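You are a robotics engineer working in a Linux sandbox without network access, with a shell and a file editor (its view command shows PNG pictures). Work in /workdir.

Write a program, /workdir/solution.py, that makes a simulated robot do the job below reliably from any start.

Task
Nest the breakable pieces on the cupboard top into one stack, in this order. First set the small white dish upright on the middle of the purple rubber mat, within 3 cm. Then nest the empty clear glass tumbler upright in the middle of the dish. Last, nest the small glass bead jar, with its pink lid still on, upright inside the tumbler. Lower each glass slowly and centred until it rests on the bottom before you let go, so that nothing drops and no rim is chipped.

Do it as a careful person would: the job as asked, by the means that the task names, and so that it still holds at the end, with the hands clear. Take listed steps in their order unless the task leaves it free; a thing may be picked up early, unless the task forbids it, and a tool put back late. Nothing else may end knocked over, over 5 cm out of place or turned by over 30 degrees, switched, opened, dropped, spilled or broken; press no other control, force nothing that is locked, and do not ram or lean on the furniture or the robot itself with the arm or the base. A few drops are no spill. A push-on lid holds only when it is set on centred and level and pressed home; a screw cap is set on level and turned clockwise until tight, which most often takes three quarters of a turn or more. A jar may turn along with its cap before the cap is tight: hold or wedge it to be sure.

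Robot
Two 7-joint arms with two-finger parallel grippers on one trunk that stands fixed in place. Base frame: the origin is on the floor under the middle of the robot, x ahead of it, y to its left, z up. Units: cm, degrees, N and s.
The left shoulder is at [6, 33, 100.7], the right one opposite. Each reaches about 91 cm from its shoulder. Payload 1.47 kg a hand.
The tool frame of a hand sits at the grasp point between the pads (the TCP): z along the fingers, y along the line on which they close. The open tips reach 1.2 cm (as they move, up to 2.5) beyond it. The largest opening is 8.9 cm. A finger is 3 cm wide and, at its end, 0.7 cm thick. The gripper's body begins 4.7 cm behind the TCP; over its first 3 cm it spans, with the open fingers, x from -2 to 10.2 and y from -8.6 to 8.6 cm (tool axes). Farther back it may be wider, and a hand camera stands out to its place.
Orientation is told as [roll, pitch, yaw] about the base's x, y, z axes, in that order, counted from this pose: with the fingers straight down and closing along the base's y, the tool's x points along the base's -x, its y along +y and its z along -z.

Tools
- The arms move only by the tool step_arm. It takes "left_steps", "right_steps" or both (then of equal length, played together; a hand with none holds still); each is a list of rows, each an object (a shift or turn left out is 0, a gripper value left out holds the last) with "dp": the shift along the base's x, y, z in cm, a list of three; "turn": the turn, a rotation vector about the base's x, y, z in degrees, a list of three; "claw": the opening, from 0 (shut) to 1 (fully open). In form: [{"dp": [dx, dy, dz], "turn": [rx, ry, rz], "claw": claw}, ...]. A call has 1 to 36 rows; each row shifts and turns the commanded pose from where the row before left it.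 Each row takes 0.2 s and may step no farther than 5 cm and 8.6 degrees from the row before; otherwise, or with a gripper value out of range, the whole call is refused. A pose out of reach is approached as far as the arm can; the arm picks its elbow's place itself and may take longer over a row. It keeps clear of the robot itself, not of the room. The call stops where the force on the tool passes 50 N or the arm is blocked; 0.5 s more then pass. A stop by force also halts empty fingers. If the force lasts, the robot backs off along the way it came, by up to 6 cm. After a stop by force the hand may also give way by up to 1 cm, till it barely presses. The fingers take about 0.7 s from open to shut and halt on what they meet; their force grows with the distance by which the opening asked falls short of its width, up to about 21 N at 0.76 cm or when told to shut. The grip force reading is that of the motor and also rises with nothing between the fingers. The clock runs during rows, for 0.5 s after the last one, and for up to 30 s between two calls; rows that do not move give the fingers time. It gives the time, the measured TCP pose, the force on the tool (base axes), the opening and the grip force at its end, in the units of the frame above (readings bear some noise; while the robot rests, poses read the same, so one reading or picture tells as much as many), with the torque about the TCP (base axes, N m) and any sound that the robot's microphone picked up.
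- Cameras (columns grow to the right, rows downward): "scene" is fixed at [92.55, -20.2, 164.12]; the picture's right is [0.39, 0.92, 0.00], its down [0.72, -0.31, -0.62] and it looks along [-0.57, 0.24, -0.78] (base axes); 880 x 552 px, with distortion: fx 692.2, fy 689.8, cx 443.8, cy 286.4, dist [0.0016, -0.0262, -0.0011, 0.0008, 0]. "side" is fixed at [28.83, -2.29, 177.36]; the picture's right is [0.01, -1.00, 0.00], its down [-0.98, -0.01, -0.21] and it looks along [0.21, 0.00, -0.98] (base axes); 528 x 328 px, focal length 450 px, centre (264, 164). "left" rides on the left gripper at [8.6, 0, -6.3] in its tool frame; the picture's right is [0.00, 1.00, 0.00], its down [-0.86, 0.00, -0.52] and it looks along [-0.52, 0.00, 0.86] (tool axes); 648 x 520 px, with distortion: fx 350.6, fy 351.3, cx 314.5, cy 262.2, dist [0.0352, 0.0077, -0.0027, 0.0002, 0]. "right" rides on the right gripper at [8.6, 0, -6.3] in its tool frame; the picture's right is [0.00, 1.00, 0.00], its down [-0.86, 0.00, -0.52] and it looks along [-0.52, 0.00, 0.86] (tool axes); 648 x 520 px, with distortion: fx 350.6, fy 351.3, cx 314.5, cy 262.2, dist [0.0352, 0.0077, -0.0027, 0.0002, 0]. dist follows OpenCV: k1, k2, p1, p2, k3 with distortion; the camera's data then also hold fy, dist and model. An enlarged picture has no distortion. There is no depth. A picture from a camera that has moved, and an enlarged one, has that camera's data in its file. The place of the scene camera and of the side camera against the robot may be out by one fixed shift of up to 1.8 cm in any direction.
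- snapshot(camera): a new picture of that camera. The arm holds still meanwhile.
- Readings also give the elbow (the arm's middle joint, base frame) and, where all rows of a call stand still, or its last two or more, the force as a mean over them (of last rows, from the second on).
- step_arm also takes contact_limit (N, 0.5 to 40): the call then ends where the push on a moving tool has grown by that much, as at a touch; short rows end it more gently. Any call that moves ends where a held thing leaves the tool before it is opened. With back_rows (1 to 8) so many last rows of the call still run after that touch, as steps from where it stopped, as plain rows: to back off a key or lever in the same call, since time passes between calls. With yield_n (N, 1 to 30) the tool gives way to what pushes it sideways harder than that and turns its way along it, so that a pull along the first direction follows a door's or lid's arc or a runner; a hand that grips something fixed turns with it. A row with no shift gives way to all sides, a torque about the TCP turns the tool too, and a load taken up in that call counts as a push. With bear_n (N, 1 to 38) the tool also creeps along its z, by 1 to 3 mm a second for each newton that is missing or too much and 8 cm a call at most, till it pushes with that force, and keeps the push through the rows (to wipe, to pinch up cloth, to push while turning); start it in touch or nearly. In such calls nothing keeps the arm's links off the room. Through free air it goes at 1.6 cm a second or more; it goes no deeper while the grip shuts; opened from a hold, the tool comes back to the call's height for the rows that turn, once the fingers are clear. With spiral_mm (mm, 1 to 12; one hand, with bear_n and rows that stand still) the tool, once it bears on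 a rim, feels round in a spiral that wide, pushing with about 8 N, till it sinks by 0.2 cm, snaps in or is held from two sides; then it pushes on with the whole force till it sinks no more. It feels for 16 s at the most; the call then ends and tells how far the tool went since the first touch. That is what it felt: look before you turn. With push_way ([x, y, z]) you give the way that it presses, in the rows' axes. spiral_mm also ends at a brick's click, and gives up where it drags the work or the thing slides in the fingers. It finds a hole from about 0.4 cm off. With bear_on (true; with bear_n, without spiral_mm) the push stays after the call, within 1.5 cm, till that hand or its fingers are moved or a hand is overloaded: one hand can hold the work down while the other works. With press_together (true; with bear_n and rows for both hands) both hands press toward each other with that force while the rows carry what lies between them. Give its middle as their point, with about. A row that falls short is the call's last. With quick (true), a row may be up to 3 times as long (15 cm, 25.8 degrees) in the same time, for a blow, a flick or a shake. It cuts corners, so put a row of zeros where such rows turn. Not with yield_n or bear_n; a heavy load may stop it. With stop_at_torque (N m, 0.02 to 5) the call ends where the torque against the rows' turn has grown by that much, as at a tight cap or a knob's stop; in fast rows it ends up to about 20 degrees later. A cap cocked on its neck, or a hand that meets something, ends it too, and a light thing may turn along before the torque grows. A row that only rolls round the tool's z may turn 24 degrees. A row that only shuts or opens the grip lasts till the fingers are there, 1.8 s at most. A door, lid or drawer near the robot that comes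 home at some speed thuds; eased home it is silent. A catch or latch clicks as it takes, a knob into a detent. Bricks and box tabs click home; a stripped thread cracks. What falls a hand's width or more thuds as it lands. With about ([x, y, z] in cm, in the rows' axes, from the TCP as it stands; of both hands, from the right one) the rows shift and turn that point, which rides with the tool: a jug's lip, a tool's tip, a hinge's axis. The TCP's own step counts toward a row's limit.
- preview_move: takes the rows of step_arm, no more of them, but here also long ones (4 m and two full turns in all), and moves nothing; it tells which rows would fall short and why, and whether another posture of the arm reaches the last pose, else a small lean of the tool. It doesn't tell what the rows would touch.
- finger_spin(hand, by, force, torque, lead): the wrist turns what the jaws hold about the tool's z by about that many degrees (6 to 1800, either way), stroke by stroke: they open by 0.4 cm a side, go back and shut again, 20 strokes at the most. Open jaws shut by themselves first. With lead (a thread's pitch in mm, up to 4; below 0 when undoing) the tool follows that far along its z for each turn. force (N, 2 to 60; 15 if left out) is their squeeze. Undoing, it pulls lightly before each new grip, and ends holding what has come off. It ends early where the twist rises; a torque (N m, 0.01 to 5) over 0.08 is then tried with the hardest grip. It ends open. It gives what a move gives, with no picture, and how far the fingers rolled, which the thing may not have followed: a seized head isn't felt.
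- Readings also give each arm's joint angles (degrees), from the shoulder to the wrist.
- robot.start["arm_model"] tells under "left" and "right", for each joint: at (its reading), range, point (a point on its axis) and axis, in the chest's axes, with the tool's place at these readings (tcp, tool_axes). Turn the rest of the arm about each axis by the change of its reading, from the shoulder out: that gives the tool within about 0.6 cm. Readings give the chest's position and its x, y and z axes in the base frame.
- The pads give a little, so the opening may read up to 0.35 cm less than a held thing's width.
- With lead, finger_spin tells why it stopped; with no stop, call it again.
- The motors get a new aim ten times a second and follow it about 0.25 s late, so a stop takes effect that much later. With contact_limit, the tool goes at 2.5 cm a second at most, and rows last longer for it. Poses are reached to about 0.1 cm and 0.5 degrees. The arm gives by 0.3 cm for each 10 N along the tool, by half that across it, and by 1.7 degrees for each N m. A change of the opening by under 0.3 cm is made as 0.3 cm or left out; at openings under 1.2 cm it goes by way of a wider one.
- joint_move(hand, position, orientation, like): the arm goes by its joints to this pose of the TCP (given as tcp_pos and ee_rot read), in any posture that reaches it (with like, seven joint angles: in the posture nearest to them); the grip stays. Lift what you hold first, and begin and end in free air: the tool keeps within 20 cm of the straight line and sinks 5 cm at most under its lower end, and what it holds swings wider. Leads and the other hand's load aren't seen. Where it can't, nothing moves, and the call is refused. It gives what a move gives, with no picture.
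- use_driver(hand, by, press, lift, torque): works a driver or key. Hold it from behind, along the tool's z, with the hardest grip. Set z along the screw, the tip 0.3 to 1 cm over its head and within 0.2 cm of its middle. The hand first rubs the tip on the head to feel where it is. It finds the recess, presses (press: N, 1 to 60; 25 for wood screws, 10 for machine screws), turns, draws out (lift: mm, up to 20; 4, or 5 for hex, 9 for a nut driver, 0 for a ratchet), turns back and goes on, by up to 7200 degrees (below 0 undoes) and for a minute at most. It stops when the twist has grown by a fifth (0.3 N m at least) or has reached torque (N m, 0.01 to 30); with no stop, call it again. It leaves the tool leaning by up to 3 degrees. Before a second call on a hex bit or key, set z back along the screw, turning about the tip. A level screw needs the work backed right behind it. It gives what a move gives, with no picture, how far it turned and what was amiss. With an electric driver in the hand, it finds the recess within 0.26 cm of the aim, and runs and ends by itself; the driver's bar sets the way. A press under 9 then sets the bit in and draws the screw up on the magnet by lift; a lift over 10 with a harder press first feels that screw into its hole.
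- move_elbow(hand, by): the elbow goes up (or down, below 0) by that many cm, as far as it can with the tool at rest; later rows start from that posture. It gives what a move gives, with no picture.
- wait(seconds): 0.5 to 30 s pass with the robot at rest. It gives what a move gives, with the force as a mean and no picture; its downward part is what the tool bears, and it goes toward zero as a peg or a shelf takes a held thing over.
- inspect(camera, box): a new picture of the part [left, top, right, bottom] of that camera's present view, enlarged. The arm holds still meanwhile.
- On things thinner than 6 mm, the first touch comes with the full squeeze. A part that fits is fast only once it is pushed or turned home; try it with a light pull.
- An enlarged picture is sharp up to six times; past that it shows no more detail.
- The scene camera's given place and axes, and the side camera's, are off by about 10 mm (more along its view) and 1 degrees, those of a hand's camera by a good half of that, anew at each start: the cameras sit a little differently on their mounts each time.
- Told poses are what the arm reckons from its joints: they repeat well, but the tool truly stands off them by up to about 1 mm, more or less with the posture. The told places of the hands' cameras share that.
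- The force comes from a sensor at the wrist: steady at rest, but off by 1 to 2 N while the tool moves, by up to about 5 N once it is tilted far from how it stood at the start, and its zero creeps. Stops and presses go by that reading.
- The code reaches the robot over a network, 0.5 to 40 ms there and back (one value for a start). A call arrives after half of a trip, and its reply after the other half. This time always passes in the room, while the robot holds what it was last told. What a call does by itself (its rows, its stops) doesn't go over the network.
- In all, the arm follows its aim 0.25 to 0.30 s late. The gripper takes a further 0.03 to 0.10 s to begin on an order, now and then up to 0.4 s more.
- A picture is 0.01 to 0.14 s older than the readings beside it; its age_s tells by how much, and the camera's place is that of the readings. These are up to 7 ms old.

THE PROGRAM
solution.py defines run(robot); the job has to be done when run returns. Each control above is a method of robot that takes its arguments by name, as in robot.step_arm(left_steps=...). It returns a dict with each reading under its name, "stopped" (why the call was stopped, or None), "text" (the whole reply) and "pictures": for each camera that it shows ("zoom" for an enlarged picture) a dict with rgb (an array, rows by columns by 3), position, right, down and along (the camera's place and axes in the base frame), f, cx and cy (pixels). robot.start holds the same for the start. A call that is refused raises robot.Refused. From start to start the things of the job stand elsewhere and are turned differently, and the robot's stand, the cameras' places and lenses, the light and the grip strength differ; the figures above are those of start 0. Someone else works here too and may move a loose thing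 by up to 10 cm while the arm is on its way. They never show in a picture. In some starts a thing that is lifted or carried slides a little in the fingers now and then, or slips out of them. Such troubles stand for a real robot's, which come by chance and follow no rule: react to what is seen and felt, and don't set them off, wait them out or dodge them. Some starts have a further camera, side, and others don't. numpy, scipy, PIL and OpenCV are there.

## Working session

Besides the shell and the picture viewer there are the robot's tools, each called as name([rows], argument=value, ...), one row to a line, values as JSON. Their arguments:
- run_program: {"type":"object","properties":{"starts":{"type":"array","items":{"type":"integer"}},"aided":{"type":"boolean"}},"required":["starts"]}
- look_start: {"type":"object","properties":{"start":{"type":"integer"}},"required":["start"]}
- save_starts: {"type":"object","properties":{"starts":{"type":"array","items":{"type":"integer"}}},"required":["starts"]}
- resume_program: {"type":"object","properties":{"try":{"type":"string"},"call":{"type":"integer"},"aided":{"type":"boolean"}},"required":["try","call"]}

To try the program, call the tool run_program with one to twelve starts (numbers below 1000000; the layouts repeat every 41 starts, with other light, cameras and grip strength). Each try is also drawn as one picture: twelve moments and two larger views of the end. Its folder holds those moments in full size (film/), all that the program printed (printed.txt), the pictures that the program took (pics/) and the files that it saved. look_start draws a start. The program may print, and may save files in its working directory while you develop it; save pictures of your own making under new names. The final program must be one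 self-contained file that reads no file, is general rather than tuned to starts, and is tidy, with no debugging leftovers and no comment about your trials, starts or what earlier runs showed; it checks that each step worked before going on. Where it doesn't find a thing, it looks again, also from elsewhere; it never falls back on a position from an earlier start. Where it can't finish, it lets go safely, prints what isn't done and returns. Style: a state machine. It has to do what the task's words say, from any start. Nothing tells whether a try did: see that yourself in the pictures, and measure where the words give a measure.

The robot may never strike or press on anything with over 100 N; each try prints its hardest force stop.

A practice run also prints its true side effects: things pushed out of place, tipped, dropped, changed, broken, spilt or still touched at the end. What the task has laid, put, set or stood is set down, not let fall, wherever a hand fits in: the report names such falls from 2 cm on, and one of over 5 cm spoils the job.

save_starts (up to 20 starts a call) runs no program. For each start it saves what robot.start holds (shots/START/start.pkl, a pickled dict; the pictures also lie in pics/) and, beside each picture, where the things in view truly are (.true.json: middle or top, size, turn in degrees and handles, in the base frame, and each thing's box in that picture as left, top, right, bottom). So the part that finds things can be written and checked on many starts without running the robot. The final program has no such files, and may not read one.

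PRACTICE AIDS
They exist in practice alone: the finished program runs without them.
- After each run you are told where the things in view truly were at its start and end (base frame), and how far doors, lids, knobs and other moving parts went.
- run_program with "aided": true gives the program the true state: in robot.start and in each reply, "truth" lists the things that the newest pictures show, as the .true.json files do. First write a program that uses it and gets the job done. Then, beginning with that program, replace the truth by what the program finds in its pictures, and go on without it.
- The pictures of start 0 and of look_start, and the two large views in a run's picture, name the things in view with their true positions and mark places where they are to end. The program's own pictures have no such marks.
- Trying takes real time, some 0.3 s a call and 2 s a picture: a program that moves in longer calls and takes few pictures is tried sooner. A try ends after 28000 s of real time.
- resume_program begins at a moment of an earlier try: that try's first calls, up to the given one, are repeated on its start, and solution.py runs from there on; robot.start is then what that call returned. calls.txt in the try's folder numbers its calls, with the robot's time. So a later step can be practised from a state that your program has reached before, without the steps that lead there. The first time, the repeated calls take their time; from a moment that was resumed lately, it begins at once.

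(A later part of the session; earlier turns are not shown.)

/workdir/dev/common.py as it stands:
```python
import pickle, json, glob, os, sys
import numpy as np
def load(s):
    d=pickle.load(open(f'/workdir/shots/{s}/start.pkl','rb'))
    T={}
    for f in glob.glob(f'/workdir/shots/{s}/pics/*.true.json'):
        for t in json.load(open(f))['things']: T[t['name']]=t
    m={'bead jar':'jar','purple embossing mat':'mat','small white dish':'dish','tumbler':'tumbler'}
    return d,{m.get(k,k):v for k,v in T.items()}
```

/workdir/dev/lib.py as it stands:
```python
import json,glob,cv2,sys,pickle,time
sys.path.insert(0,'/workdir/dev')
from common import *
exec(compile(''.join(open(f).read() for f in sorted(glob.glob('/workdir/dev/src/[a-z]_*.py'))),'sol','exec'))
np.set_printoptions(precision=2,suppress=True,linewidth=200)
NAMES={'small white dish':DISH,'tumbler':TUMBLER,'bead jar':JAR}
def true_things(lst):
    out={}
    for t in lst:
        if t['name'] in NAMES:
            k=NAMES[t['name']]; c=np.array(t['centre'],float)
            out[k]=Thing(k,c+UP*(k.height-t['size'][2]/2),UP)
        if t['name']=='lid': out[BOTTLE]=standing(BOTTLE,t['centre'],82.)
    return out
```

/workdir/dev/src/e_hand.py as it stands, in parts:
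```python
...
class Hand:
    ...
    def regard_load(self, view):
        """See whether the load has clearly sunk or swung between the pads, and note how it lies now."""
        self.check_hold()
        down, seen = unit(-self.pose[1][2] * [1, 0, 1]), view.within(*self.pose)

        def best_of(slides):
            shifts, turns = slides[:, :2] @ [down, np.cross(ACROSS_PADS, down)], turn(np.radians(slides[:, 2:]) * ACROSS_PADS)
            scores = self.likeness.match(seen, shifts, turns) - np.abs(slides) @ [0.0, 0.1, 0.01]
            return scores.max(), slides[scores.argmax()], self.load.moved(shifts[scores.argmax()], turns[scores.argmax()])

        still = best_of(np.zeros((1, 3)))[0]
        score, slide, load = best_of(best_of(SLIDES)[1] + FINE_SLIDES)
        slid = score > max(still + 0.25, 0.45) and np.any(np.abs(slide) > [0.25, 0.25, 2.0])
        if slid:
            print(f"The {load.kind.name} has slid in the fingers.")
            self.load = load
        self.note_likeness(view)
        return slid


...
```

```bash
cd /workdir; cat dev/trouble.py; echo ------; cat dev/debug.py; echo ------; cat dev/t_strip3.py; ls runs | tail -30; ls runs/027* | head -30
```

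```text
# ======================= staged troubles (practice only)
_RNG = np.random.default_rng(); _DONE = set(); _MODES = __MODES__
_take0 = Hand.take
def _take(hand, thing):
    _take0(hand, thing); k = thing.kind
    if k in _DONE: return
    _DONE.add(k); mode = _RNG.choice(_MODES); pos, ax = hand.pose
    if mode in ('slide', 'swing', 'both'):
        d = _RNG.uniform(0.3, 1.0 if k is not JAR else 0.6) if mode != 'swing' else 0.0
        a = _RNG.choice([-1, 1]) * _RNG.uniform(3, 9) if mode != 'slide' else 0.0
        _log('   ** staged', k.name, mode, '%.2f cm %.1f deg' % (d, a))
        hand.set_opening(min(k.grip + 0.9, 8.89), 3)
        up = -unit(-ax[2] * [1, 0, 1]) @ ax.T
        hand.glide(pos + d * up, ax @ turn(np.radians(a) * ACROSS_PADS), 0.5)
        hand.set_opening(k.grip - 1.0, 5)
        if a:
            hand.glide(hand.pose[0] + 1.5 * UP, hand.pose[1], 0.5); hand.glide(hand.pose[0], ax, 0.5)
            hand.glide(hand.pose[0] - 0.6 * UP, ax, 0.5)
    elif mode == 'slip':
        _J[2].slip = int(_RNG.integers(1, 4)); _log('   ** staged', k.name, 'slip in move', _J[2].slip)
Hand.take = _take
_play0 = Hand.play
def _play(hand, rows, **o):
    r = _J[2]
    if hand.load is not None and r.__dict__.get('slip') and any('dp' in x for x in rows):
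        r.slip -= 1
        if not r.slip:
            _play0(hand, rows[:max(1, int(len(rows) * _RNG.uniform(.3, .7)))] + [{}] * 2, **o); k = hand.load.kind
            _log('   ** lets go at foot', hand.load.moved(*hand.pose).foot)
            _play0(hand, [{'claw': min(1.0, (k.grip + 1.2) / 8.89)}] + [{}] * 4)
            _play0(hand, [{'dp': [0, 0, 1.5]}] * 2 + [{'claw': max(0.0, (k.grip - 1) / 8.89)}] + [{}] * 2)
            return 'staged slip'
    return _play0(hand, rows, **o)
Hand.play = _play
------


# ======================= practice logging (not part of the final program)
import pickle as _pk, time as _tm
np.set_printoptions(precision=2, suppress=True, linewidth=200)
_MAXCALLS = 480; _LOG = []; _SHOTS = []; _T = {}; _J = []
def _log(*a):
    _LOG.append(f"{_J[0].hands[0].readings['clock']:6.1f} " + " ".join(str(x) for x in a)); open('log.txt', 'w').write("\n".join(_LOG) + "\n")
_N = {'small white dish': DISH, 'tumbler': TUMBLER, 'bead jar': JAR}
def _truth(reply):
    for t in reply.get('truth') or []:
        old = _T.get(t['name']); _T[t['name']] = t
def _tt(kind):
    t = next((v for k, v in _T.items() if _N.get(k) is kind), None)
    if t is None: return None
    return np.array(t['centre']) + UP * (kind.height - t['size'][2] / 2), t['tilt'], t['foot_top_z'][0]
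class _Robot:
    def __init__(s, r): s.r = r; s.start = r.start; s.Refused = r.Refused; s.n = 0; s.last = None
    def __getattr__(s, name):
        def f(**k):
            s.n += 1
            if s.n > _MAXCALLS: raise RuntimeError('too many calls')
            rep = getattr(s.r, name)(**k); _truth(rep)
            if name == 'snapshot':
                h = next((h for h in _J[0].hands if h.side == k['camera']), None)
                if h: _SHOTS.append(dict(n=s.n, state=_J[1], pic=rep['pictures'][h.side], truth=rep.get('truth'), pose=h.pose, opening=h.opening, side=h.side, mount=h.mount, load=h.load and (h.load.kind.name, h.load.top.copy(), h.load.axis.copy())))
            if rep.get('stopped') or 'sound' in rep.get('text', '') or 'heard' in rep.get('text', ''):
                _log('   #%d' % s.n, name, 'STOP', rep.get('stopped'), [l for l in rep['text'].split('\n') if ':' not in l or 'sound' in l or 'hear' in l])
            h = _J[0].hand
            if h and h.load and rep.get(h.side + '_tcp_pos') and any(_N.get(t['name']) is h.load.kind for t in rep.get('truth') or []):
                t = next(v for k, v in _T.items() if _N.get(k) is h.load.kind)
                ax = Rotation.from_euler("xyz", rep[h.side + "_ee_rot"], degrees=True).as_matrix() @ TOOL_DOWN
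                c = (np.array(t['centre']) - rep[h.side + '_tcp_pos']) @ ax
                if s.last is None or s.last[0] is not h.load.kind or np.linalg.norm(c - s.last[1]) > 0.25:
                    _log('   #%d TRUE in hand' % s.n, c, 'change', c * 0 if s.last is None or s.last[0] is not h.load.kind else c - s.last[1], 'down', -ax[2], 'tilt', t['tilt'], 'w', rep[h.side + '_width'], 'F', rep[h.side + '_force'], rep[h.side + '_ft_torque'])
                    s.last = (h.load.kind, c)
            if name == 'wait' and _J[1] in ('lower',):
                h = _J[0].hand; _log('      F', np.array(rep[h.side + '_force']), 'z', rep[h.side + '_tcp_pos'][2], 'left %.2f' % (rep[h.side + '_tcp_pos'][2] - _J[0].setting_pose()[0][2]), 'w', rep[h.side + '_width'], _tt(_J[0].kind))
            return rep
        return f
def _wrap(cls, name, after):
    old = getattr(cls, name)
    def new(self, *a, **k):
        r = old(self, *a, **k); after(self, r, *a, **k); return r
    setattr(cls, name, new)
def _obs(room, seen, hand, view):
    _log('   #%d seen' % _J[2].n, *[f"{k.name} {room.things[k].top if _tt(k) is None else room.things[k].top - _tt(k)[0]} d{np.linalg.norm(view.position - room.things[k].top):.0f} |" for k in PIECES + (BOTTLE,) if k in seen])
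_wrap(Room, 'observe', _obs)
def _ld(hand, r, *a):
    th = hand.load.moved(*hand.pose); t = _tt(th.kind)
    _log('   #%d load' % _J[2].n, r, 'top', th.top if t is None else th.top - t[0], 'tilt %.1f' % th.tilt, 'true tilt,foot', t and t[1:], 'foot %.2f' % th.foot[2], 'w', hand.opening)
_wrap(Hand, 'take', _ld); _wrap(Hand, 'regard_load', _ld)
def _fl(lk, r, view, shifts, turns):
    if len(r) < 100: _log('      match %d %.2f' % (len(r), r.max()), shifts[r.argmax()], len(lk.strips))
_wrap(Likeness, 'match', _fl)
def _state(name):
    old = getattr(Job, name)
    def new(self):
        _J[1] = name; h = self.hand
        _log(f'#{_J[2].n}', name, self.kind and self.kind.name, *([h.side, h.pose[0], 'az %.0f lean %.0f' % (bearing(h.pose[1][:, 2]), np.degrees(np.arccos(np.clip(-h.pose[1][2, 2], -1, 1)))), np.degrees(h.joints).round()] if h else []))
        try: return old(self)
        except Exception as e:
            _log('   !!', repr(e)); raise
    new.__name__ = name
    setattr(Job, name, new)
for _n in 'orient calibrate survey choose reach approach look_again grip carry centre seek_base lower release verify recover retry finish'.split(): _state(_n)
def run(robot):
    r = _Robot(robot); job = Job(r); _J[:] = [job, None, r]; _truth(robot.start); t0 = _tm.time()
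    try: job.run()
    finally:
        _log('end; real %.0f s' % (_tm.time() - t0), 'wall', job.room.wall, [h.mount for h in job.hands])
        _pk.dump([s for s in _SHOTS if s['state'] != 'calibrate'], open('shots.pkl', 'wb'))
------
from t_strip import *
import lib; lib.print=lambda *a:None
R={}
for run,Q in pairs():
    k=KN[Q[1]['load'][0]]
    if k.name not in sys.argv[1:]: continue
    load=Thing(k,*next(s for s in Q if s['load'])['load'][1:]); h=FH()
    for a,b in zip(Q,Q[1:3]):
        for sl,rot in ((0,0),(.5,0),(1.0,0),(0.1,7),(.5,-10)):
            h.s=a; h.load=load; h.note_likeness(h.look()); h.s=b
            dn=unit(-h.pose[1][2]*[1,0,1]); T=turn(np.radians(rot)*ACROSS_PADS)
            h.load=load.within(sl*dn,T); h.likeness.strips=(h.likeness.strips-sl*dn)@T
            t=time.time(); r=h.regard_load(h.look())
            e=(h.load.foot-load.foot)@h.pose[1].T; an=np.degrees(np.linalg.norm(h.load.axis-load.axis))
            R.setdefault((k.name,sl,rot),[]).append((r,np.linalg.norm(e[:2]),abs(e[2]),an,time.time()-t))
            if r and (sl==0 or np.linalg.norm(e)>.8 and not rot): print(run,k.name,b['n'],sl,rot,e,an)
for k,r in R.items():
    r=np.array(r,float); d=r[r[:,0]>0] if r[:,0].any() else r; print(k,len(r),'detected %.2f'%r[:,0].mean(),'side',np.percentile(d[:,1],[50,90,100]),'z',np.percentile(d[:,2],[50,90,100]),'tilt',np.percentile(d[:,3],[50,90,100]),'t %.2f'%r[:,4].max())
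025_start1055
025_start1056
025_start1057
025_start1060
025_start1061
025_start1063
025_start1064
025_start1065
025_start1094
025_start23
026_start1025
026_start1026
026_start1027
026_start1028
026_start1029
026_start1030
026_start1032
026_start1034
026_start1035
026_start1054
026_start1061
026_start1063
027_start1031
027_start1033
027_start1036
027_start1038
027_start1039
027_start1040
027_start1041
027_start1042
runs/027_start1031:
calls.txt
film
film.png
log.txt
pics
printed.txt
shots.pkl
solution.py

runs/027_start1033:
calls.txt
film
film.png
log.txt
pics
printed.txt
shots.pkl
solution.py

runs/027_start1036:
calls.txt
film
film.png
log.txt
pics
printed.txt
shots.pkl
solution.py
```

```bash
cd /workdir; for s in 1031 1042; do echo == $s; sed -n '/grip tumbler/,$p' runs/027_start$s/log.txt | cut -c1-230; done
```

```text
== 1031
 212.9 #134 grip tumbler left [78.07 18.2  88.85] az -9 lean 20 [11. 44.  1. 74. -2. 43.  3.]
 216.1    #137 load None top [-0.04  0.07 -0.  ] tilt 0.0 true tilt,foot (0, 82.0) foot 82.00 w 7.92
 216.1    ** staged tumbler swing 0.00 cm -7.8 deg
 216.1    #138 TRUE in hand [-0.73  0.09  2.15] change [-0.  0.  0.] down [-0.34  0.01  0.94] tilt 0 w 8.76 F [0.3, 0.4, -0.2] [-0.05, 0.02, -0.03]
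 217.7    #139 TRUE in hand [-0.48  0.08  2.23] change [ 0.25 -0.01  0.08] down [-0.21  0.    0.98] tilt 0 w 8.76 F [0.3, 0.3, -0.5] [-0.05, 0.02, -0.02]
 233.4       match 1 -0.16 [0. 0. 0.] 61
 233.4       match 27 0.49 [-0.2   0.    0.25] 61
 233.4    #146 load False top [-0.46  0.06 -0.  ] tilt 0.5 true tilt,foot (8, 85.7) foot 86.30 w 7.92
 233.4 #146 carry tumbler left [78.07 18.19 93.18] az -8 lean 20 [12. 41.  1. 71. -2. 48.  3.]
 240.1 #150 centre tumbler left [56.78  6.23 94.6 ] az -9 lean 20 [ 27.   9.   2. 116. -12.  37.  28.]
 240.1       match 1 0.55 [0. 0. 0.] 61
 240.1       match 27 0.58 [-0.03  0.    0.09] 61
 240.1    #151 load False top [-0.33  0.12  0.02] tilt 0.1 true tilt,foot (8, 87.1) foot 87.72 w 7.92
 240.1    #151 seen dish [0.01 0.15 0.05] d20 |
 241.4 #152 lower tumbler left [56.78  6.22 94.6 ] az -9 lean 20 [ 27.   9.   2. 116. -12.  37.  28.]
 241.4       F [-0.2  0.4 -3.2] z 94.61 left 4.48 w 7.92 (array([57.1 ,  6.1 , 96.95]), 8, 87.1)
 247.5    #155 step_arm STOP stopped in row 10 (left hand): the force on the tool changed by as much as was asked; the commanded pose now lies on the row's line, as far along as the tool got []
 251.3       F [ 0.  -0.5 -1.4] z 90.23 left 0.10 w 7.92 (array([57.1 ,  6.1 , 92.55]), 8, 82.7)
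 253.7       F [ 0.  -0.7 -0.7] z 90.21 left 0.08 w 7.92 (array([57.1 ,  6.  , 92.55]), 8, 82.7)
 256.1       F [-0.1  0.   1.7] z 90.16 left 0.03 w 7.92 (array([57.1 ,  6.  , 92.55]), 8, 82.7)
 257.3 #161 release tumbler left [56.75  6.17 90.16] az -9 lean 20 [ 28.  13.   2. 119. -14.  30.  31.]
 264.0 #163 verify tumbler left [56.72  6.15 96.06] az -9 lean 20 [ 27.   8.   3. 114. -12.  39.  28.]
 267.6    #167 seen dish [0.08 0.03 0.05] d40 | tumbler [-0.52  0.2  -0.05] d34 |
 267.6 #167 choose tumbler left [ 56.25   6.43 115.86] az -29 lean 15 [24.  8.  5. 81. -0. 76.  0.]
 267.6 #167 reach jar left [ 56.25   6.43 115.86] az -29 lean 15 [24.  8.  5. 81. -0. 76.  0.]
 279.7 #174 approach jar right [ 84.31 -17.36  97.83] az 10 lean 60 [14. 41. -5. 88. -6. -9. 10.]
 279.7    #175 seen jar [-0.22 -0.04  0.05] d19 |
 282.8    #177 seen jar [-0.2  -0.04  0.05] d16 |
 286.4 #178 grip jar right [ 92.8  -16.    92.71] az 10 lean 60 [11. 68. -1. 48. -6.  4.  7.]
 289.4    #181 load None top [-0.2  -0.05 -0.05] tilt 0.0 true tilt,foot (0, 82.0) foot 82.00 w 5.08
 289.4    ** staged jar swing 0.00 cm 5.1 deg
 289.4    #182 TRUE in hand [-4.74 -0.    4.04] change [-0. -0.  0.] down [-0.87  0.    0.5 ] tilt 0 w 5.96 F [0.5, -0.9, 0.9] [0.04, 0.15, 0.09]
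 291.0    #183 TRUE in hand [-5.06  0.04  3.58] change [-0.32  0.04 -0.47] down [-0.91  0.    0.42] tilt 0 w 5.96 F [0.5, -0.8, 0.7] [0.03, 0.12, 0.09]
 304.7       match 1 0.17 [0. 0. 0.] 36
 304.7       match 27 0.89 [ 0.09  0.   -0.05] 36
 304.7    #190 load True top [0.24 0.03 0.12] tilt 5.9 true tilt,foot (5, 85.9) foot 86.42 w 5.08
 304.7 #190 carry jar right [ 92.85 -16.    97.1 ] az 10 lean 60 [11. 64. -0. 48. -6.  8.  7.]
 314.9 #194 centre jar right [ 55.77   6.82 105.15] az -50 lean 66 [ 90.  66. -75.  59.  -4.  85.  88.]
 314.9       match 1 0.77 [0. 0. 0.] 36
 314.9       match 27 0.77 [0. 0. 0.] 36
 314.9    #195 load False top [-0.25  0.23  0.06] tilt 0.2 true tilt,foot (1, 94.3) foot 94.51 w 5.08
 314.9    #195 seen
 314.9 #195 seek_base jar right [ 55.77   6.82 105.15] az -50 lean 66 [ 90.  66. -75.  59.  -4.  85.  88.]
 318.7    #198 seen dish [-0.31  0.06  0.05] d41 | tumbler [-1.03  0.29 -0.05] d35 |
 318.7 #198 carry jar right [ 39.64  12.32 110.94] az -20 lean 66 [136.  42. -83.  99. -26.  63.  90.]
 322.0 #200 centre jar right [ 55.29   7.01 105.17] az -50 lean 66 [ 90.  62. -68.  60. -11.  85.  91.]
 322.0       match 1 0.85 [0. 0. 0.] 36
 322.0       match 27 0.85 [0. 0. 0.] 36
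 322.0    #201 load False top [-0.23  0.22  0.08] tilt 0.2 true tilt,foot (1, 94.4) foot 94.53 w 5.08
 322.0    #201 seen
 323.2 #202 lower jar right [ 55.29   7.01 105.18] az -50 lean 66 [ 90.  62. -68.  60. -11.  85.  91.]
 323.2       F [-0.3 -0.5 -0.5] z 105.18 left 10.09 w 5.08 (array([ 56.1,   6.1, 104.1]), 1, 94.4)
 332.1    #205 step_arm STOP stopped in row 10 (right hand): the force on the tool changed by as much as was asked; the commanded pose now lies on the row's line, as far along as the tool got []
 336.0       F [ 1.3 -0.6 -0.1] z 96.6 left 1.51 w 5.08 (array([56.2,  6.1, 95.6]), 1, 85.8)
 338.4       F [ 1.1 -0.6 -0.1] z 96.6 left 1.51 w 5.08 (array([56.2,  6.1, 95.6]), 1, 85.8)
 340.9       F [ 1.9 -0.5  0.8] z 96.5 left 1.41 w 5.08 (array([56.1,  6.1, 95.4]), 1, 85.7)
 342.0       match 1 0.79 [0. 0. 0.] 36
 342.0       match 27 0.87 [0.04 0.   0.09] 36
 342.0    #212 load False top [-0.23  0.22  0.11] tilt 0.6 true tilt,foot (1, 85.7) foot 85.86 w 5.08
 342.0    !! Setback('the jar came to rest 1.4 cm too high')
 342.0 #212 recover jar right [55.28  7.01 96.5 ] az -50 lean 66 [ 92.  66. -65.  68. -10.  78.  98.]
 342.0 #212 retry jar right [55.28  7.01 96.5 ] az -50 lean 66 [ 92.  66. -65.  68. -10.  78.  98.]
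 348.8 #213 carry jar right [ 55.26   6.98 105.15] az -50 lean 66 [ 90.  62. -67.  60. -12.  85.  92.]
 348.8 #214 centre jar right [ 55.26   6.98 105.15] az -50 lean 66 [ 90.  62. -67.  60. -12.  85.  92.]
 348.8       match 1 0.84 [0. 0. 0.] 36
 348.8       match 27 0.84 [0. 0. 0.] 36
 348.8    #215 load False top [-0.26  0.19  0.06] tilt 0.3 true tilt,foot (1, 94.4) foot 94.51 w 5.08
 348.8    #215 seen
 348.8 #215 seek_base jar right [ 55.26   6.98 105.15] az -50 lean 66 [ 90.  62. -67.  60. -12.  85.  92.]
 352.4    #218 seen dish [-0.26  0.05  0.05] d41 | tumbler [-0.74  0.12 -0.05] d35 |
 352.4 #218 carry jar right [ 39.06  12.32 111.02] az -20 lean 66 [137.  40. -82.  99. -28.  64.  92.]
 355.7 #220 centre jar right [ 55.5    6.86 105.11] az -50 lean 66 [ 89.  62. -67.  60. -12.  85.  92.]
 355.7       match 1 0.89 [0. 0. 0.] 36
 355.7       match 27 0.89 [0. 0. 0.] 36
 355.7    #221 load False top [-0.21  0.27  0.12] tilt 0.2 true tilt,foot (1, 94.3) foot 94.47 w 5.08
 355.7    #221 seen
 356.9 #222 lower jar right [ 55.4    6.89 105.2 ] az -50 lean 66 [ 89.  61. -67.  60. -12.  85.  91.]
 356.9       F [-0.3 -0.4 -0.5] z 105.19 left 10.10 w 5.08 (array([ 56.2,   6. , 104.1]), 1, 94.4)
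 365.8    #225 step_arm STOP stopped in row 13 (right hand): the force on the tool changed by as much as was asked; the commanded pose now lies on the row's line, as far along as the tool got []
 370.2       F [1.  0.4 0.9] z 96.17 left 1.08 w 5.08 (array([56.3,  6. , 95.1]), 1, 85.4)
 371.3       match 1 0.82 [0. 0. 0.] 36
 371.3       match 27 0.84 [-0.04  0.   -0.09] 36
 371.3    #228 load False top [-0.19  0.24  0.08] tilt 0.2 true tilt,foot (1, 85.4) foot 85.53 w 5.08
 371.3    !! Setback('the jar came to rest 1.1 cm too high')
 371.3 #228 recover jar right [55.53  6.93 96.17] az -50 lean 66 [ 91.  66. -63.  67. -11.  78.  99.]
 371.3 #228 retry jar right [55.53  6.93 96.17] az -50 lean 66 [ 91.  66. -63.  67. -11.  78.  99.]
 378.3 #229 carry jar right [ 55.45   6.92 105.17] az -50 lean 66 [ 89.  61. -66.  60. -13.  86.  92.]
 388.6 #233 centre jar right [ 92.94 -15.83  96.16] az 10 lean 66 [  7.  67.   4.  48. -31.  -1.  27.]
 388.6       match 1 0.57 [0. 0. 0.] 36
 388.6       match 27 0.61 [ 0.09  0.   -0.04] 36
 388.6    #234 load False top [-0.37 -0.07  0.07] tilt 0.1 true tilt,foot (1, 85.4) foot 85.52 w 5.08
 388.6    #234 seen
 389.9 #235 lower jar right [ 92.8  -15.89  96.13] az 10 lean 66 [  7.  66.   4.  49. -31.  -2.  28.]
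 389.9       F [ 0.1 -1.  -0.4] z 96.12 left 3.48 w 5.08 (array([ 94. , -15.6,  95.1]), 1, 85.3)
 395.0    #238 step_arm STOP stopped in row 12 (right hand): the force on the tool changed by as much as was asked; the commanded pose now lies on the row's line, as far along as the tool got []
 399.1       F [ 0.4 -1.   0.9] z 92.75 left 0.11 w 5.08 (array([ 94.1, -15.6,  91.7]), 1, 82.0)
 401.6       F [ 0.7 -0.9  3.5] z 92.75 left 0.11 w 5.08 (array([ 94.1, -15.6,  91.7]), 1, 82.0)
 402.7 #242 release jar right [ 92.84 -15.84  92.75] az 11 lean 66 [  8.  70.   0.  47. -30.  -4.  30.]
 408.3 #244 verify jar right [ 92.79 -15.86  98.58] az 10 lean 66 [  6.  64.   6.  49. -30.   1.  25.]
 414.2    #248 seen dish [-0.13  0.09  0.05] d39 | tumbler [-0.45 -0.03 -0.05] d32 |
 418.2    #251 seen dish [-0.06  0.04  0.05] d30 | tumbler [-0.42  0.01 -0.05] d24 |
 423.9    #254 seen dish [-0.16  0.13  0.05] d39 | tumbler [-0.46  0.07 -0.05] d32 | jar [-0.4   0.46  0.05] d63 |
 423.9 #254 choose jar right [ 50.14   8.85 115.22] az 37 lean 15 [ -0.  29.  68.  68. -33.  85. -27.]
 423.9 #254 reach jar right [ 50.14   8.85 115.22] az 37 lean 15 [ -0.  29.  68.  68. -33.  85. -27.]
 438.7 #261 approach jar right [ 84.37 -16.76  97.77] az 10 lean 60 [15. 42. -6. 87. -9. -8. 12.]
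 438.7    #262 seen jar [-0.24  0.01  0.05] d20 |
 441.8    #264 seen jar [-0.2  -0.    0.05] d16 |
 445.4 #265 grip jar right [ 93.06 -15.76  92.77] az 10 lean 60 [10. 70.  0. 45. -8.  5.  8.]
 448.4    #268 load None top [-0.2  -0.01 -0.05] tilt 0.0 true tilt,foot (0, 82.0) foot 82.00 w 5.08
 448.4    #269 TRUE in hand [-4.75  0.03  4.09] change [ 0.31 -0.01  0.51] down [-0.87  0.    0.5 ] tilt 0 w 5.08 F [0.6, -0.7, -0.5] [0.02, 0.16, 0.07]
 451.9       match 1 0.89 [0. 0. 0.] 36
 451.9       match 27 0.90 [ 0.09  0.   -0.05] 36
 451.9    #271 load False top [-0.21 -0.02  0.02] tilt 0.1 true tilt,foot (0, 85.5) foot 85.47 w 5.08
 451.9 #271 carry jar right [ 93.05 -15.79  96.25] az 10 lean 60 [10. 66.  1. 46. -8.  8.  7.]
 462.3 #275 centre jar right [ 55.35   6.36 105.28] az -10 lean 60 [118.  47. -86. 111.  -7.  27.  67.]
 462.3       match 1 0.77 [0. 0. 0.] 36
 462.3       match 27 0.85 [-0.09  0.    0.05] 36
 462.3    #276 load False top [-0.21 -0.01  0.05] tilt 0.1 true tilt,foot (0, 94.5) foot 94.50 w 5.08
 462.3    #276 seen
 462.3 #276 seek_base jar right [ 55.35   6.36 105.28] az -10 lean 60 [118.  47. -86. 111.  -7.  27.  67.]
 467.8    #281 seen dish [-0.26  0.17  0.05] d33 | tumbler [-0.51  0.08 -0.05] d27 |
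 467.8 #281 carry jar right [ 45.98  14.79 105.34] az -10 lean 60 [127.  52. -85. 103.  -4.  42.  73.]
 473.2 #285 centre jar right [ 55.31   6.32 105.27] az -10 lean 60 [119.  47. -86. 111.  -6.  27.  67.]
 473.2       match 1 0.94 [0. 0. 0.] 36
 473.2       match 27 0.94 [0. 0. 0.] 36
 473.2    #286 load False top [-0.15 -0.04  0.04] tilt 0.1 true tilt,foot (0, 94.5) foot 94.49 w 5.08
 473.2    #286 seen
 474.4 #287 lower jar right [ 55.17   6.38 105.29] az -10 lean 60 [119.  48. -86. 111.  -6.  27.  67.]
 474.4       F [ 0.3 -0.6 -0.7] z 105.29 left 10.06 w 5.08 (array([ 56.4,   6.2, 104.1]), 0, 94.5)
 483.2    #290 step_arm STOP stopped in row 15 (right hand): the force on the tool changed by as much as was asked; the commanded pose now lies on the row's line, as far along as the tool got []
 488.2       F [ 0.6 -1.1 -0.4] z 95.69 left 0.46 w 5.08 (array([56.4,  6.1, 94.6]), 1, 84.9)
 490.6       F [ 1.2 -1.2  0.1] z 95.68 left 0.45 w 5.08 (array([56.4,  6.1, 94.5]), 1, 84.8)
 493.1       F [ 0.7 -1.   0. ] z 95.64 left 0.41 w 5.08 (array([56.5,  6.1, 94.5]), 1, 84.8)
 494.2    #297 step_arm STOP stopped in row 3 (right hand): the force on the tool changed by as much as was asked; the commanded pose now lies on the row's line, as far along as the tool got []
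 496.5       F [ 1.  -1.   0.6] z 95.63 left 0.40 w 5.08 (array([56.4,  6.1, 94.5]), 1, 84.8)
 499.0       F [ 1.7 -1.2  2.5] z 95.53 left 0.30 w 5.08 (array([56.5,  6.1, 94.4]), 1, 84.7)
 500.1 #301 release jar right [55.23  6.32 95.53] az -10 lean 61 [115.  56. -78. 116.  -4.  17.  74.]
 505.7 #303 verify jar right [ 55.2    6.34 101.39] az -10 lean 61 [118.  51. -83. 114.  -5.  22.  70.]
 511.1    #308 seen dish [-0.08 -0.04  0.05] d39 | tumbler [-0.49 -0.02 -0.05] d32 | jar [-0.48 -0.02  0.  ] d31 |
 511.1 #308 choose jar right [ 50.9   -3.44 114.08] az 38 lean 30 [ 155.   18. -130.  110.   24.   53.    9.]
 511.1 #308 finish jar right [ 50.9   -3.44 114.08] az 38 lean 30 [ 155.   18. -130.  110.   24.   53.    9.]
 517.5 end; real 1017 s wall (np.float64(45.0), np.float64(79.26849732545315)) [array([ 0.  ,  0.01,  0.01,  0.01, -0.02, -1.31]), array([-0.01, -0.  ,  0.01, -0.04, -0.07,  0.39])]
== 1042
 134.3 #82 grip tumbler left [77.99 29.38 89.49] az 40 lean 50 [ -4.  40.  20.  88. -80.  47. 104.]
 137.7    #85 load None top [ 0.01 -0.01  0.  ] tilt 0.0 true tilt,foot (0, 82.0) foot 82.00 w 7.8
 137.7    ** staged tumbler swing 0.00 cm -5.2 deg
 137.7    #86 TRUE in hand [-2.21 -0.03  1.91] change [-0. -0.  0.] down [-0.76 -0.    0.65] tilt 0 w 8.76 F [-0.3, 0.6, 0.3] [-0.08, 0.0, -0.1]
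 142.1    #88 TRUE in hand [-2.02  0.04  2.14] change [0.19 0.06 0.23] down [-0.7  -0.    0.71] tilt 0 w 7.8 F [-0.5, 0.5, 0.4] [-0.07, -0.02, -0.08]
 153.3       match 1 0.29 [0. 0. 0.] 65
 153.3       match 27 0.53 [-0.08  0.    0.06] 65
 153.3    #94 load False top [-0.19 -0.14  0.02] tilt 0.2 true tilt,foot (4, 86.0) foot 86.32 w 7.8
 153.3 #94 carry tumbler left [77.99 29.43 93.85] az 40 lean 50 [ -5.  36.  21.  87. -75.  48.  98.]
 164.8 #98 centre tumbler left [54.9  13.34 95.2 ] az 40 lean 50 [ -4.  10.  45. 121. -67.  64. 119.]
 164.8       match 1 0.73 [0. 0. 0.] 65
 164.8       match 27 0.73 [0. 0. 0.] 65
 164.8    #99 load False top [-0.18 -0.13 -0.03] tilt 0.1 true tilt,foot (4, 87.3) foot 87.67 w 7.8
 164.8    #99 seen
 164.8 #99 seek_base tumbler left [54.9  13.34 95.2 ] az 40 lean 50 [ -4.  10.  45. 121. -67.  64. 119.]
 168.0    #102 seen dish [ 0.01 -0.02  0.05] d27 |
 168.0 #102 carry tumbler left [49.34  0.19 98.96] az 40 lean 50 [ 14.  21.  49. 103. -64.  86. 122.]
 172.2 #105 centre tumbler left [54.92 13.56 95.21] az 40 lean 50 [ -2.   9.  42. 122. -66.  63. 119.]
 172.2       match 1 0.95 [0. 0. 0.] 65
 172.2       match 27 0.95 [0. 0. 0.] 65
 172.2    #106 load False top [-0.16 -0.11 -0.02] tilt 0.1 true tilt,foot (4, 87.4) foot 87.68 w 7.8
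 172.2    #106 seen
 173.6 #107 lower tumbler left [54.92 13.55 95.22] az 40 lean 50 [ -2.   9.  42. 122. -66.  63. 119.]
 173.6       F [-0.2  0.4 -2.1] z 95.22 left 4.44 w 7.8 (array([55.1 , 13.7 , 96.95]), 4, 87.4)
 179.7    #110 step_arm STOP stopped in row 12 (left hand): the force on the tool changed by as much as was asked; the commanded pose now lies on the row's line, as far along as the tool got []
 184.0       F [-0.4  0.  -0.8] z 90.84 left 0.06 w 7.8 (array([55.1 , 13.7 , 92.55]), 4, 83.0)
 186.5       F [-0.9  0.6  2.6] z 90.83 left 0.05 w 7.8 (array([55.  , 13.7 , 92.55]), 4, 82.9)
 187.6 #114 release tumbler left [54.85 13.56 90.83] az 39 lean 50 [ -3.  15.  44. 123. -73.  64. 126.]
 193.9 #116 verify tumbler left [54.91 13.57 96.67] az 40 lean 50 [ -5.   8.  45. 121. -65.  63. 116.]
 198.0    #120 seen dish [0.06 0.1  0.05] d39 | tumbler [-0.23 -0.08 -0.05] d32 |
 198.0 #120 choose tumbler left [ 46.93  21.03 114.05] az -21 lean 30 [ 16. -32.  -1. 129.   3.  53.  23.]
 198.0 #120 reach jar left [ 46.93  21.03 114.05] az -21 lean 30 [ 16. -32.  -1. 129.   3.  53.  23.]
 210.5 #127 approach jar left [ 77.18   8.73 101.74] az -20 lean 30 [18. 35.  1. 71.  0. 44. -2.]
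 210.5    #128 seen jar [0.01 0.1  0.05] d20 |
 213.7    #130 seen jar [0.01 0.06 0.05] d16 |
 217.3 #131 grip jar left [82.15  7.5  93.08] az -20 lean 30 [18. 53.  1. 56.  0. 41. -1.]
 220.6    #134 load None top [0.01 0.06 0.05] tilt 0.0 true tilt,foot (0, 82.0) foot 82.00 w 5.0
 220.6    ** staged jar both 0.30 cm -8.6 deg
 220.6    #135 TRUE in hand [-3.17  0.06  5.66] change [-0.  0.  0.] down [-0.5  -0.    0.87] tilt 0 w 5.88 F [-0.2, 0.4, 0.4] [-0.02, -0.01, -0.03]
 222.2    #136 TRUE in hand [-2.15  0.02  6.35] change [ 1.02 -0.05  0.68] down [-0.38 -0.    0.93] tilt 0 w 5.92 F [-0.4, 0.1, 0.5] [0.0, -0.03, -0.02]
 228.7    #139 TRUE in hand [-2.39 -0.03  6.15] change [-0.24 -0.04 -0.2 ] down [-0.49 -0.    0.87] tilt 4 w 5.0 F [-0.8, 0.5, 1.1] [0.01, 0.08, -0.03]
 238.2       match 1 -0.19 [0. 0. 0.] 35
 238.2       match 27 0.94 [0.21 0.   0.24] 35
 238.2    #144 load True top [-0.47  0.07 -0.02] tilt 7.8 true tilt,foot (4, 85.4) foot 85.72 w 5.0
 238.2 #144 carry jar left [81.8   7.57 96.8 ] az -20 lean 30 [18. 50.  0. 55.  1. 45. -2.]
 246.9 #148 centre jar left [ 54.48  13.68 105.7 ] az -20 lean 23 [ 19.  -8.   3. 119.  -0.  47.   2.]
 246.9       match 1 0.89 [0. 0. 0.] 35
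 246.9       match 27 0.91 [-0.09  0.   -0.04] 35
 246.9    #149 load False top [ 0.22 -0.15  0.02] tilt 0.1 true tilt,foot (4, 94.1) foot 94.47 w 5.0
 246.9    #149 seen dish [0.01 0.07 0.05] d29 | tumbler [-0.23 -0.1  -0.05] d23 |
 248.2 #150 lower jar left [ 54.39  13.72 105.76] az -20 lean 22 [ 19.  -8.   3. 119.  -0.  47.   2.]
 248.2       F [ 0.   0.4 -1.2] z 105.76 left 10.08 w 5.0 (array([ 54.5,  13.7, 104.1]), 4, 94.2)
 257.1    #153 step_arm STOP stopped in row 9 (left hand): the force on the tool changed by as much as was asked; the commanded pose now lies on the row's line, as far along as the tool got []
 260.8       F [ 1.4 -0.8 -0.3] z 97.46 left 1.78 w 5.0 (array([54.6, 13.7, 95.8]), 3, 86.0)
 263.3       F [ 0.8 -0.4 -1.3] z 97.3 left 1.62 w 5.0 (array([54.7, 13.7, 95.7]), 3, 85.8)
 265.7       F [ 1.4 -0.9 -0.3] z 97.32 left 1.64 w 5.0 (array([54.6, 13.7, 95.7]), 3, 85.8)
 270.1    #162 step_arm STOP stopped in row 6 (left hand): the force on the tool changed by as much as was asked; the commanded pose now lies on the row's line, as far along as the tool got []
 273.2       F [ 2.1 -0.5  0.3] z 96.03 left 0.35 w 5.0 (array([54.7, 13.6, 94.4]), 3, 84.6)
 274.4 #164 release jar left [54.5  13.69 96.03] az -20 lean 23 [ 19.  -3.   3. 130.  -1.  30.   2.]
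 279.9 #166 verify jar left [ 54.49  13.66 101.97] az -20 lean 23 [ 19.  -7.   3. 124.  -0.  41.   2.]
 283.5    #170 seen dish [0.08 0.03 0.05] d39 | tumbler [-0.26 -0.09 -0.05] d32 | jar [-0.21 -0.08  0.  ] d30 |
 283.5 #170 choose jar left [ 46.45  17.26 114.55] az -21 lean 30 [ 19. -31.   2. 128.   1.  53.  -1.]
 283.5 #170 finish jar left [ 46.45  17.26 114.55] az -21 lean 30 [ 19. -31.   2. 128.   1.  53.  -1.]
 286.6 end; real 561 s wall (np.float64(45.0), np.float64(79.80072147091838)) [array([-0.  , -0.  , -0.  ,  0.23, -0.19,  0.31]), array([ 0.  , -0.01, -0.  ,  0.56,  0.48,  0.3 ])]
```

```bash
cd /workdir; for d in runs/0{17,18,19,20,21,22,23,24,25,26}_*; do [ -f $d/log.txt ] && ! grep -q staged $d/log.txt && grep "TRUE in hand" $d/log.txt | grep -v "change \[ *-\?0\. \+-\?0\. \+-\?0\. *\]" | sed "s|^|$d |" | cut -c1-170; done | head -60; ls runs | cut -d_ -f1 | sort | uniq -c | tr '\n' ' '
```

```text
runs/018_start102  266.6    #169 TRUE in hand [-0.5   0.09  2.29] change [-0.51  0.05  0.01] down [-0.18  0.    0.98] tilt 0 w 7.84 F [0.4, 0.1, -2.3] [-0.01, 0.05, 0.01]
      1 004       1 005       1 006       2 007       6 008       1 009       1 010       1 011       1 012       1 013       2 014      10 015      12 016       8 017      12 018      12 024      12 025      12 026       8 027 
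```

```bash
cd /workdir/dev; cat lib.py t_strip.py | head -70; time python t_strip3.py tumbler 2>&1 | tail -20
```

```text
import json,glob,cv2,sys,pickle,time
sys.path.insert(0,'/workdir/dev')
from common import *
exec(compile(''.join(open(f).read() for f in sorted(glob.glob('/workdir/dev/src/[a-z]_*.py'))),'sol','exec'))
np.set_printoptions(precision=2,suppress=True,linewidth=200)
NAMES={'small white dish':DISH,'tumbler':TUMBLER,'bead jar':JAR}
def true_things(lst):
    out={}
    for t in lst:
        if t['name'] in NAMES:
            k=NAMES[t['name']]; c=np.array(t['centre'],float)
            out[k]=Thing(k,c+UP*(k.height-t['size'][2]/2),UP)
        if t['name']=='lid': out[BOTTLE]=standing(BOTTLE,t['centre'],82.)
    return out
from t_slide import *
def pairs(pat='../runs/01[45789]*/shots.pkl'):
  for run in sorted(glob.glob(pat)):
    S=pickle.load(open(run,'rb')); cur=None; prev=None
    for s in S:
        if not s['load']:
            if cur: yield run[8:-10],cur
            cur=None
        elif cur is None: cur=([prev] if prev and prev['state']=='grip' else [])+[s]
        elif len(cur)<5: cur.append(s)
        prev=s
    if cur: yield run[8:-10],cur
if __name__=='__main__':
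  ims=[]; seen=set()
  for run,Q in pairs():
    k=KN[Q[1]['load'][0]]; s=Q[1]; lean=round(np.degrees(np.arccos(-s['pose'][1][2,2]))/10)*10, s['pose'][1][2,0]>0
    if k is DISH or (k,lean) in seen: continue
    seen.add((k,lean))
    v=View(s['pic'],s['mount']).within(*s['pose']); th=Thing(k,*s['load'][1:]); im=s['pic']['rgb'][:,:,::-1].copy()
    for r,d in (((3.89,0),(3.4,9.25)) if k is TUMBLER else ((2.44,0),(2.5,1.8),(3.0,3.2),(3.0,9.3))):
        for q in v.project(th.top-d*th.axis+r*ring_spokes(th.axis,24)): cv2.circle(im,tuple(np.round(q).astype(int)),1,(0,0,255),-1)
    cv2.putText(im,f"{run} {lean}",(65,145),0,.7,(0,200,0),2); ims.append((k.name,lean,im[120:,100:-100]))
  sheet([i[2] for i in sorted(ims,key=lambda i:i[:2])],4)
('tumbler', 0, 0) 66 detected 0.00 side [0. 0. 0.] z [0. 0. 0.] tilt [0. 0. 0.] t 0.21
('tumbler', 0.5, 0) 66 detected 0.89 side [0.  0.1 0.2] z [0.  0.1 0.2] tilt [0. 0. 0.] t 0.16
('tumbler', 1.0, 0) 66 detected 1.00 side [0.   0.1  0.17] z [0.  0.1 0.5] tilt [0.  0.  1.5] t 0.15
('tumbler', 0.1, 7) 66 detected 0.95 side [0.06 0.13 0.17] z [0.1 0.2 0.5] tilt [0.5 2.  5.5] t 0.15
('tumbler', 0.5, -10) 66 detected 0.88 side [0.06 0.12 0.16] z [0.1 0.2 0.5] tilt [1. 1. 4.] t 0.16
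real	0m41.269s
user	0m38.617s
sys	0m3.430s
```

```bash
cd /workdir; sed -i 's/slid = score > max(still + 0.25, 0.45)/slid = score > max(still + 0.2, 0.35)/' dev/src/e_hand.py; cd dev; sed -i "s|pat='../runs/01\[45789\]\*/shots.pkl'|pat='../runs/0[12][45678]*/shots.pkl'|" t_strip.py; grep -n "pat=" t_strip.py; nproc; (python t_strip3.py tumbler > /tmp/t1.txt 2>&1 & python t_strip3.py dish > /tmp/t2.txt 2>&1 & python t_strip3.py jar > /tmp/t3.txt 2>&1; wait); tail -n 30 /tmp/t1.txt /tmp/t2.txt /tmp/t3.txt
```

```text
2:def pairs(pat='../runs/0[12][45678]*/shots.pkl'):
2
==> /tmp/t1.txt <==
027_start1031 tumbler 146 0 0 [ 0.79 -0.13 -0.24] 7.494485064911872
027_start1031 tumbler 146 0.5 0 [ 0.92 -0.16  0.06] 7.494485064911872
027_start1031 tumbler 146 1.0 0 [ 0.85 -0.15 -0.04] 7.494485064911872
027_start1033 tumbler 110 0 0 [-0.72 -0.   -0.76] 5.997222281762323
027_start1033 tumbler 110 0.5 0 [-0.66 -0.   -0.66] 5.997222281762323
027_start1033 tumbler 110 1.0 0 [-0.81 -0.   -0.86] 5.997222281762323
027_start1036 tumbler 102 0 0 [ 0.64  0.   -1.08] 4.498819261925933
027_start1036 tumbler 102 0.5 0 [ 0.6   0.   -1.18] 4.498819261925933
027_start1036 tumbler 102 1.0 0 [ 0.62  0.   -1.07] 5.997226514815774
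027_start1038 tumbler 88 0 0 [-0.7  -0.26  0.04] 5.997253521628171
027_start1039 tumbler 100 0 0 [-0.35 -0.13 -0.49] 2.9995902919413027
027_start1039 tumbler 100 0.5 0 [-0.49 -0.18 -0.77] 4.498742971459632
027_start1040 tumbler 88 0 0 [-0.  -0.  -0.8] 0.0
027_start1041 tumbler 103 0 0 [-0.6  -0.5   0.14] 5.997243659856846
027_start1042 tumbler 94 0 0 [ 0.3   0.25 -0.09] 2.999640115799145
027_start1042 tumbler 94 1.0 0 [ 0.16  0.13 -0.8 ] 0.0
('tumbler', 0, 0) 154 detected 0.05 side [0.68 0.79 0.8 ] z [0.36 0.88 1.08] tilt [5.25 6.45 7.49] t 0.40
('tumbler', 0.5, 0) 154 detected 0.98 side [0.   0.1  0.93] z [0.   0.1  1.18] tilt [0.   0.   7.49] t 0.28
('tumbler', 1.0, 0) 154 detected 1.00 side [0.   0.1  0.87] z [0.   0.1  1.07] tilt [0.   0.   7.49] t 0.33
('tumbler', 0.1, 7) 154 detected 0.99 side [0.06 0.16 0.95] z [0.1  0.3  1.28] tilt [1.   4.   7.99] t 0.30
('tumbler', 0.5, -10) 154 detected 0.99 side [0.09 0.16 1.04] z [0.1  0.3  1.48] tilt [1.   3.9  8.49] t 0.36

==> /tmp/t2.txt <==
027_start1031 dish 51 0 0 [-0.41  0.24 -0.41] 6.953832157941664
027_start1036 dish 51 0 0 [-0.22  0.45  0.12] 5.560583668101287
027_start1038 dish 48 0 0 [ 0.21  0.08 -0.56] 0.0
027_start1039 dish 51 0 0 [-0.65 -0.17 -0.42] 6.958674788823866
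027_start1039 dish 51 1.0 0 [-0.74 -0.2  -0.5 ] 8.347786074181371
027_start1040 dish 51 0 0 [-0.05 -0.14 -0.37] 0.0
027_start1041 dish 54 0 0 [0.4  0.21 0.15] 6.958673093281303
027_start1042 dish 54 0 0 [ 0.65 -0.26  0.07] 8.353598759724003
('dish', 0, 0) 150 detected 0.05 side [0.47 0.68 0.7 ] z [0.37 0.47 0.56] tilt [6.95 7.52 8.35] t 0.19
('dish', 0.5, 0) 150 detected 0.99 side [0.04 0.11 0.72] z [0.   0.09 0.56] tilt [0.   0.   8.35] t 0.18
('dish', 1.0, 0) 150 detected 0.99 side [0.   0.11 0.77] z [0.   0.09 0.56] tilt [0.   0.   8.35] t 0.19
('dish', 0.1, 7) 150 detected 0.97 side [0.05 0.2  0.76] z [0.   0.09 0.56] tilt [0.46 0.93 8.82] t 0.17
('dish', 0.5, -10) 150 detected 0.96 side [0.06 0.21 0.8 ] z [0.   0.09 0.94] tilt [0.46 1.85 9.26] t 0.18

==> /tmp/t3.txt <==
016_start46 jar 12 0.5 0 [-0.78  0.45 -0.04] 5.9972507327651865
017_start70 jar 123 1.0 0 [ 0.18 -1.02  0.02] 5.997255045892282
027_start1031 jar 190 0 0 [-1.11 -0.19  0.06] 5.99725881900407
027_start1033 jar 213 0 0 [ 0.    0.48 -0.27] 1.4999565889448683
027_start1036 jar 144 0 0 [-0.46  0.16 -0.5 ] 1.4999356507209671
027_start1036 jar 144 1.0 0 [-0.68  0.25 -0.5 ] 2.999614295189858
027_start1038 jar 136 0 0 [-0.18 -0.03 -0.39] 1.4998844487692755
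027_start1039 jar 146 0 0 [-0.  -0.  -0.4] 0.0
027_start1040 jar 127 0 0 [ 0.   0.  -0.3] 0.0
027_start1041 jar 152 0 0 [0.56 0.1  0.05] 2.999649640600094
027_start1041 jar 152 0.5 0 [0.81 0.14 0.09] 4.49883198173624
027_start1041 jar 152 1.0 0 [1.02 0.18 0.12] 5.997243471172356
027_start1042 jar 144 0 0 [ 1.64 -0.59  0.01] 7.494646543671811
027_start1042 jar 144 0.5 0 [ 1.25 -0.45 -0.06] 4.498843494911659
027_start1042 jar 144 1.0 0 [ 0.81 -0.29 -0.09] 1.4999571635423388
('jar', 0, 0) 174 detected 0.05 side [0.48 1.31 1.75] z [0.28 0.43 0.5 ] tilt [1.5  6.45 7.49] t 0.21
('jar', 0.5, 0) 174 detected 1.00 side [0.   0.32 1.33] z [0.   0.1  0.41] tilt [0.  1.5 6. ] t 0.31
('jar', 1.0, 0) 174 detected 1.00 side [0.   0.26 1.04] z [0.  0.1 0.5] tilt [0.  1.5 6. ] t 0.25
('jar', 0.1, 7) 174 detected 0.71 side [0.38 0.76 1.17] z [0.06 0.17 0.5 ] tilt [2.5 5.5 7. ] t 0.21
('jar', 0.5, -10) 174 detected 0.95 side [0.42 1.61 2.13] z [0.1  0.29 0.6 ] tilt [ 2.5   9.99 12.97] t 0.24
```

```bash
cd /workdir; tail -8 runs/027_start1033/log.txt | cut -c1-250; cat runs/027_start1033/printed.txt; tail -5 runs/027_start1033/calls.txt | cut -c1-300; cat dev/t_plan.py | head -40; ls shots | tr '\n' ' '
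```

```text
 367.1    #231 step_arm STOP stopped in row 10 (left hand): the force on the tool changed by as much as was asked; the commanded pose now lies on the row's line, as far along as the tool got []
 371.1       F [1.9 0.2 2.7] z 95.48 left 0.05 w 5.04 (array([38.7, 11.7, 94.2]), 1, 84.4)
 372.2 #233 release jar left [37.86 10.82 95.48] az 50 lean 59 [ 16.   2.  48. 130. -52.  86. 137.]
 377.7 #235 verify jar left [ 37.81  10.89 101.34] az 50 lean 59 [ 16.  -6.  47. 127. -48.  88. 128.]
 383.0    #239 seen dish [-0.11  0.01  0.05] d39 | tumbler [-0.05  0.04 -0.05] d33 | jar [-0.08  0.   -0.1 ] d32 |
 383.0 #239 choose jar left [ 50.61  14.99 111.73] az -34 lean 15 [ 27. -11.  -5. 108.   2.  68.  18.]
 383.0 #239 finish jar left [ 50.61  14.99 111.73] az -34 lean 15 [ 27. -11.  -5. 108.   2.  68.  18.]
 383.0 end; real 710 s wall (np.float64(90.0), np.float64(49.57825074938814)) [array([-0.01,  0.01, -0.  ,  0.  ,  0.34,  0.23]), array([ 0.  , -0.01, -0.  ,  0.06,  0.14,  0.52])]
The dish does not show where it was; planning anew.
Setback in lower: the tumbler came to rest 0.9 cm too high
Setback in lower: the tumbler came to rest 0.9 cm too high
The jar has slid in the fingers.
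The hand was not drawn back: no clear way for the left hand
Done: dish, tumbler and jar are nested on the mat.
235 377.7 s step_arm
236 379.1 s step_arm
237 379.3 s preview_move
238 383.0 s step_arm
239 383.1 s snapshot
from lib import *
import types
def world(s):
    d,T=load(s)
    views={k:View(p) for k,p in d['pictures'].items()}
    robot=types.SimpleNamespace(start=d); readings=dict(d)
    hands=[Hand(robot,x,readings) for x in('left','right')]; room=Room(hands)
    room.mat=np.array(T['mat']['centre'][:2]+[T['mat']['yaw']+90])
    w=find_wall(list(views.values()),room.mat,np.array([h.chain.shoulder for h in hands]))
    a=round(w[0]/45)*45.; p=np.append(room.mat[:2],0); p=p+heading(w[0])*(w[1]-p@heading(w[0]))
    room.wall=(a,round((p@heading(a)-.5)/5)*5.)
    room.things={k:standing(k,T[k.name]['centre'],82.) for k in PIECES}
    room.things[BOTTLE]=standing(BOTTLE,heading(a)*(room.wall[1]-8)+heading(a-90)*(74 if a<90 else 84),82.)
    def setq(h,q):
        p,R=h.chain.forward(q)[:2]; readings[h.side+'_tcp_pos']=p; readings[h.side+'_joint angles']=np.degrees(q)
        readings[h.side+'_ee_rot']=Rotation.from_matrix(R@TOOL_DOWN).as_euler('xyz',degrees=True)
    for h in hands:
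        h.call=lambda c,h=h,**k:setq(h,np.radians(k['like']))
        room.park(h)
    return room,hands
if __name__=='__main__':
  for s in map(int,sys.argv[1:]):
    room,hands=world(s); line=f'{s:2d} wall {room.wall[0]:.0f},{room.wall[1]:.0f} '; t0=time.time()
    for i,k in enumerate(PIECES):
        goal=standing(k,room.mat,MAT_HEIGHT) if i==0 else nested(k,room.things[PIECES[i-1]])
        G=[rated_grasps(room,h,room.things[k],goal,PIECES[:i]) for h in hands]
        j=int(np.argmin([g.costs.min() for g in G])); g=G[j]; b=g.costs.argmin(); z=g.axes[b][:,2]
        line+=f'| {k.name} {"LR"[j]} c{g.costs[b]:5.1f} o{G[1-j].costs.min():5.1f} cls{b//36:2d} az{b%36*10:3d} lean{np.degrees(np.arccos(-z[2])):3.0f} n{np.isfinite(g.costs).sum():3d} '
        room.things[k]=goal
    print(line,'%.1fs'%(time.time()-t0),flush=True)
0 1 10 1000 1001 1002 1003 1004 1005 1006 1007 1008 1009 1010 1011 1012 1013 1014 1015 1016 1017 1018 1019 1020 1021 1022 1023 1024 1025 1026 1027 1028 1029 1030 1031 1032 1033 1034 1035 1036 1037 1038 1039 1040 1041 1042 1043 1044 1045 1046 1047 1048 1049 1050 1051 1052 1053 1054 1055 1056 1057 1058 1059 1060 1061 1062 1063 1064 1065 1066 1067 1068 1069 1070 1071 1072 1073 1074 1075 1076 1077 1078 1079 1080 1081 1082 1083 1084 1085 1086 1087 1088 1089 1090 1091 1092 1093 1094 1095 1096 1097 1098 11 12 13 14 15 16 17 18 19 2 20 21 22 23 24 25 26 27 28 29 3 30 31 32 33 34 35 36 37 38 39 4 40 5 6 7 8 9 94 
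```

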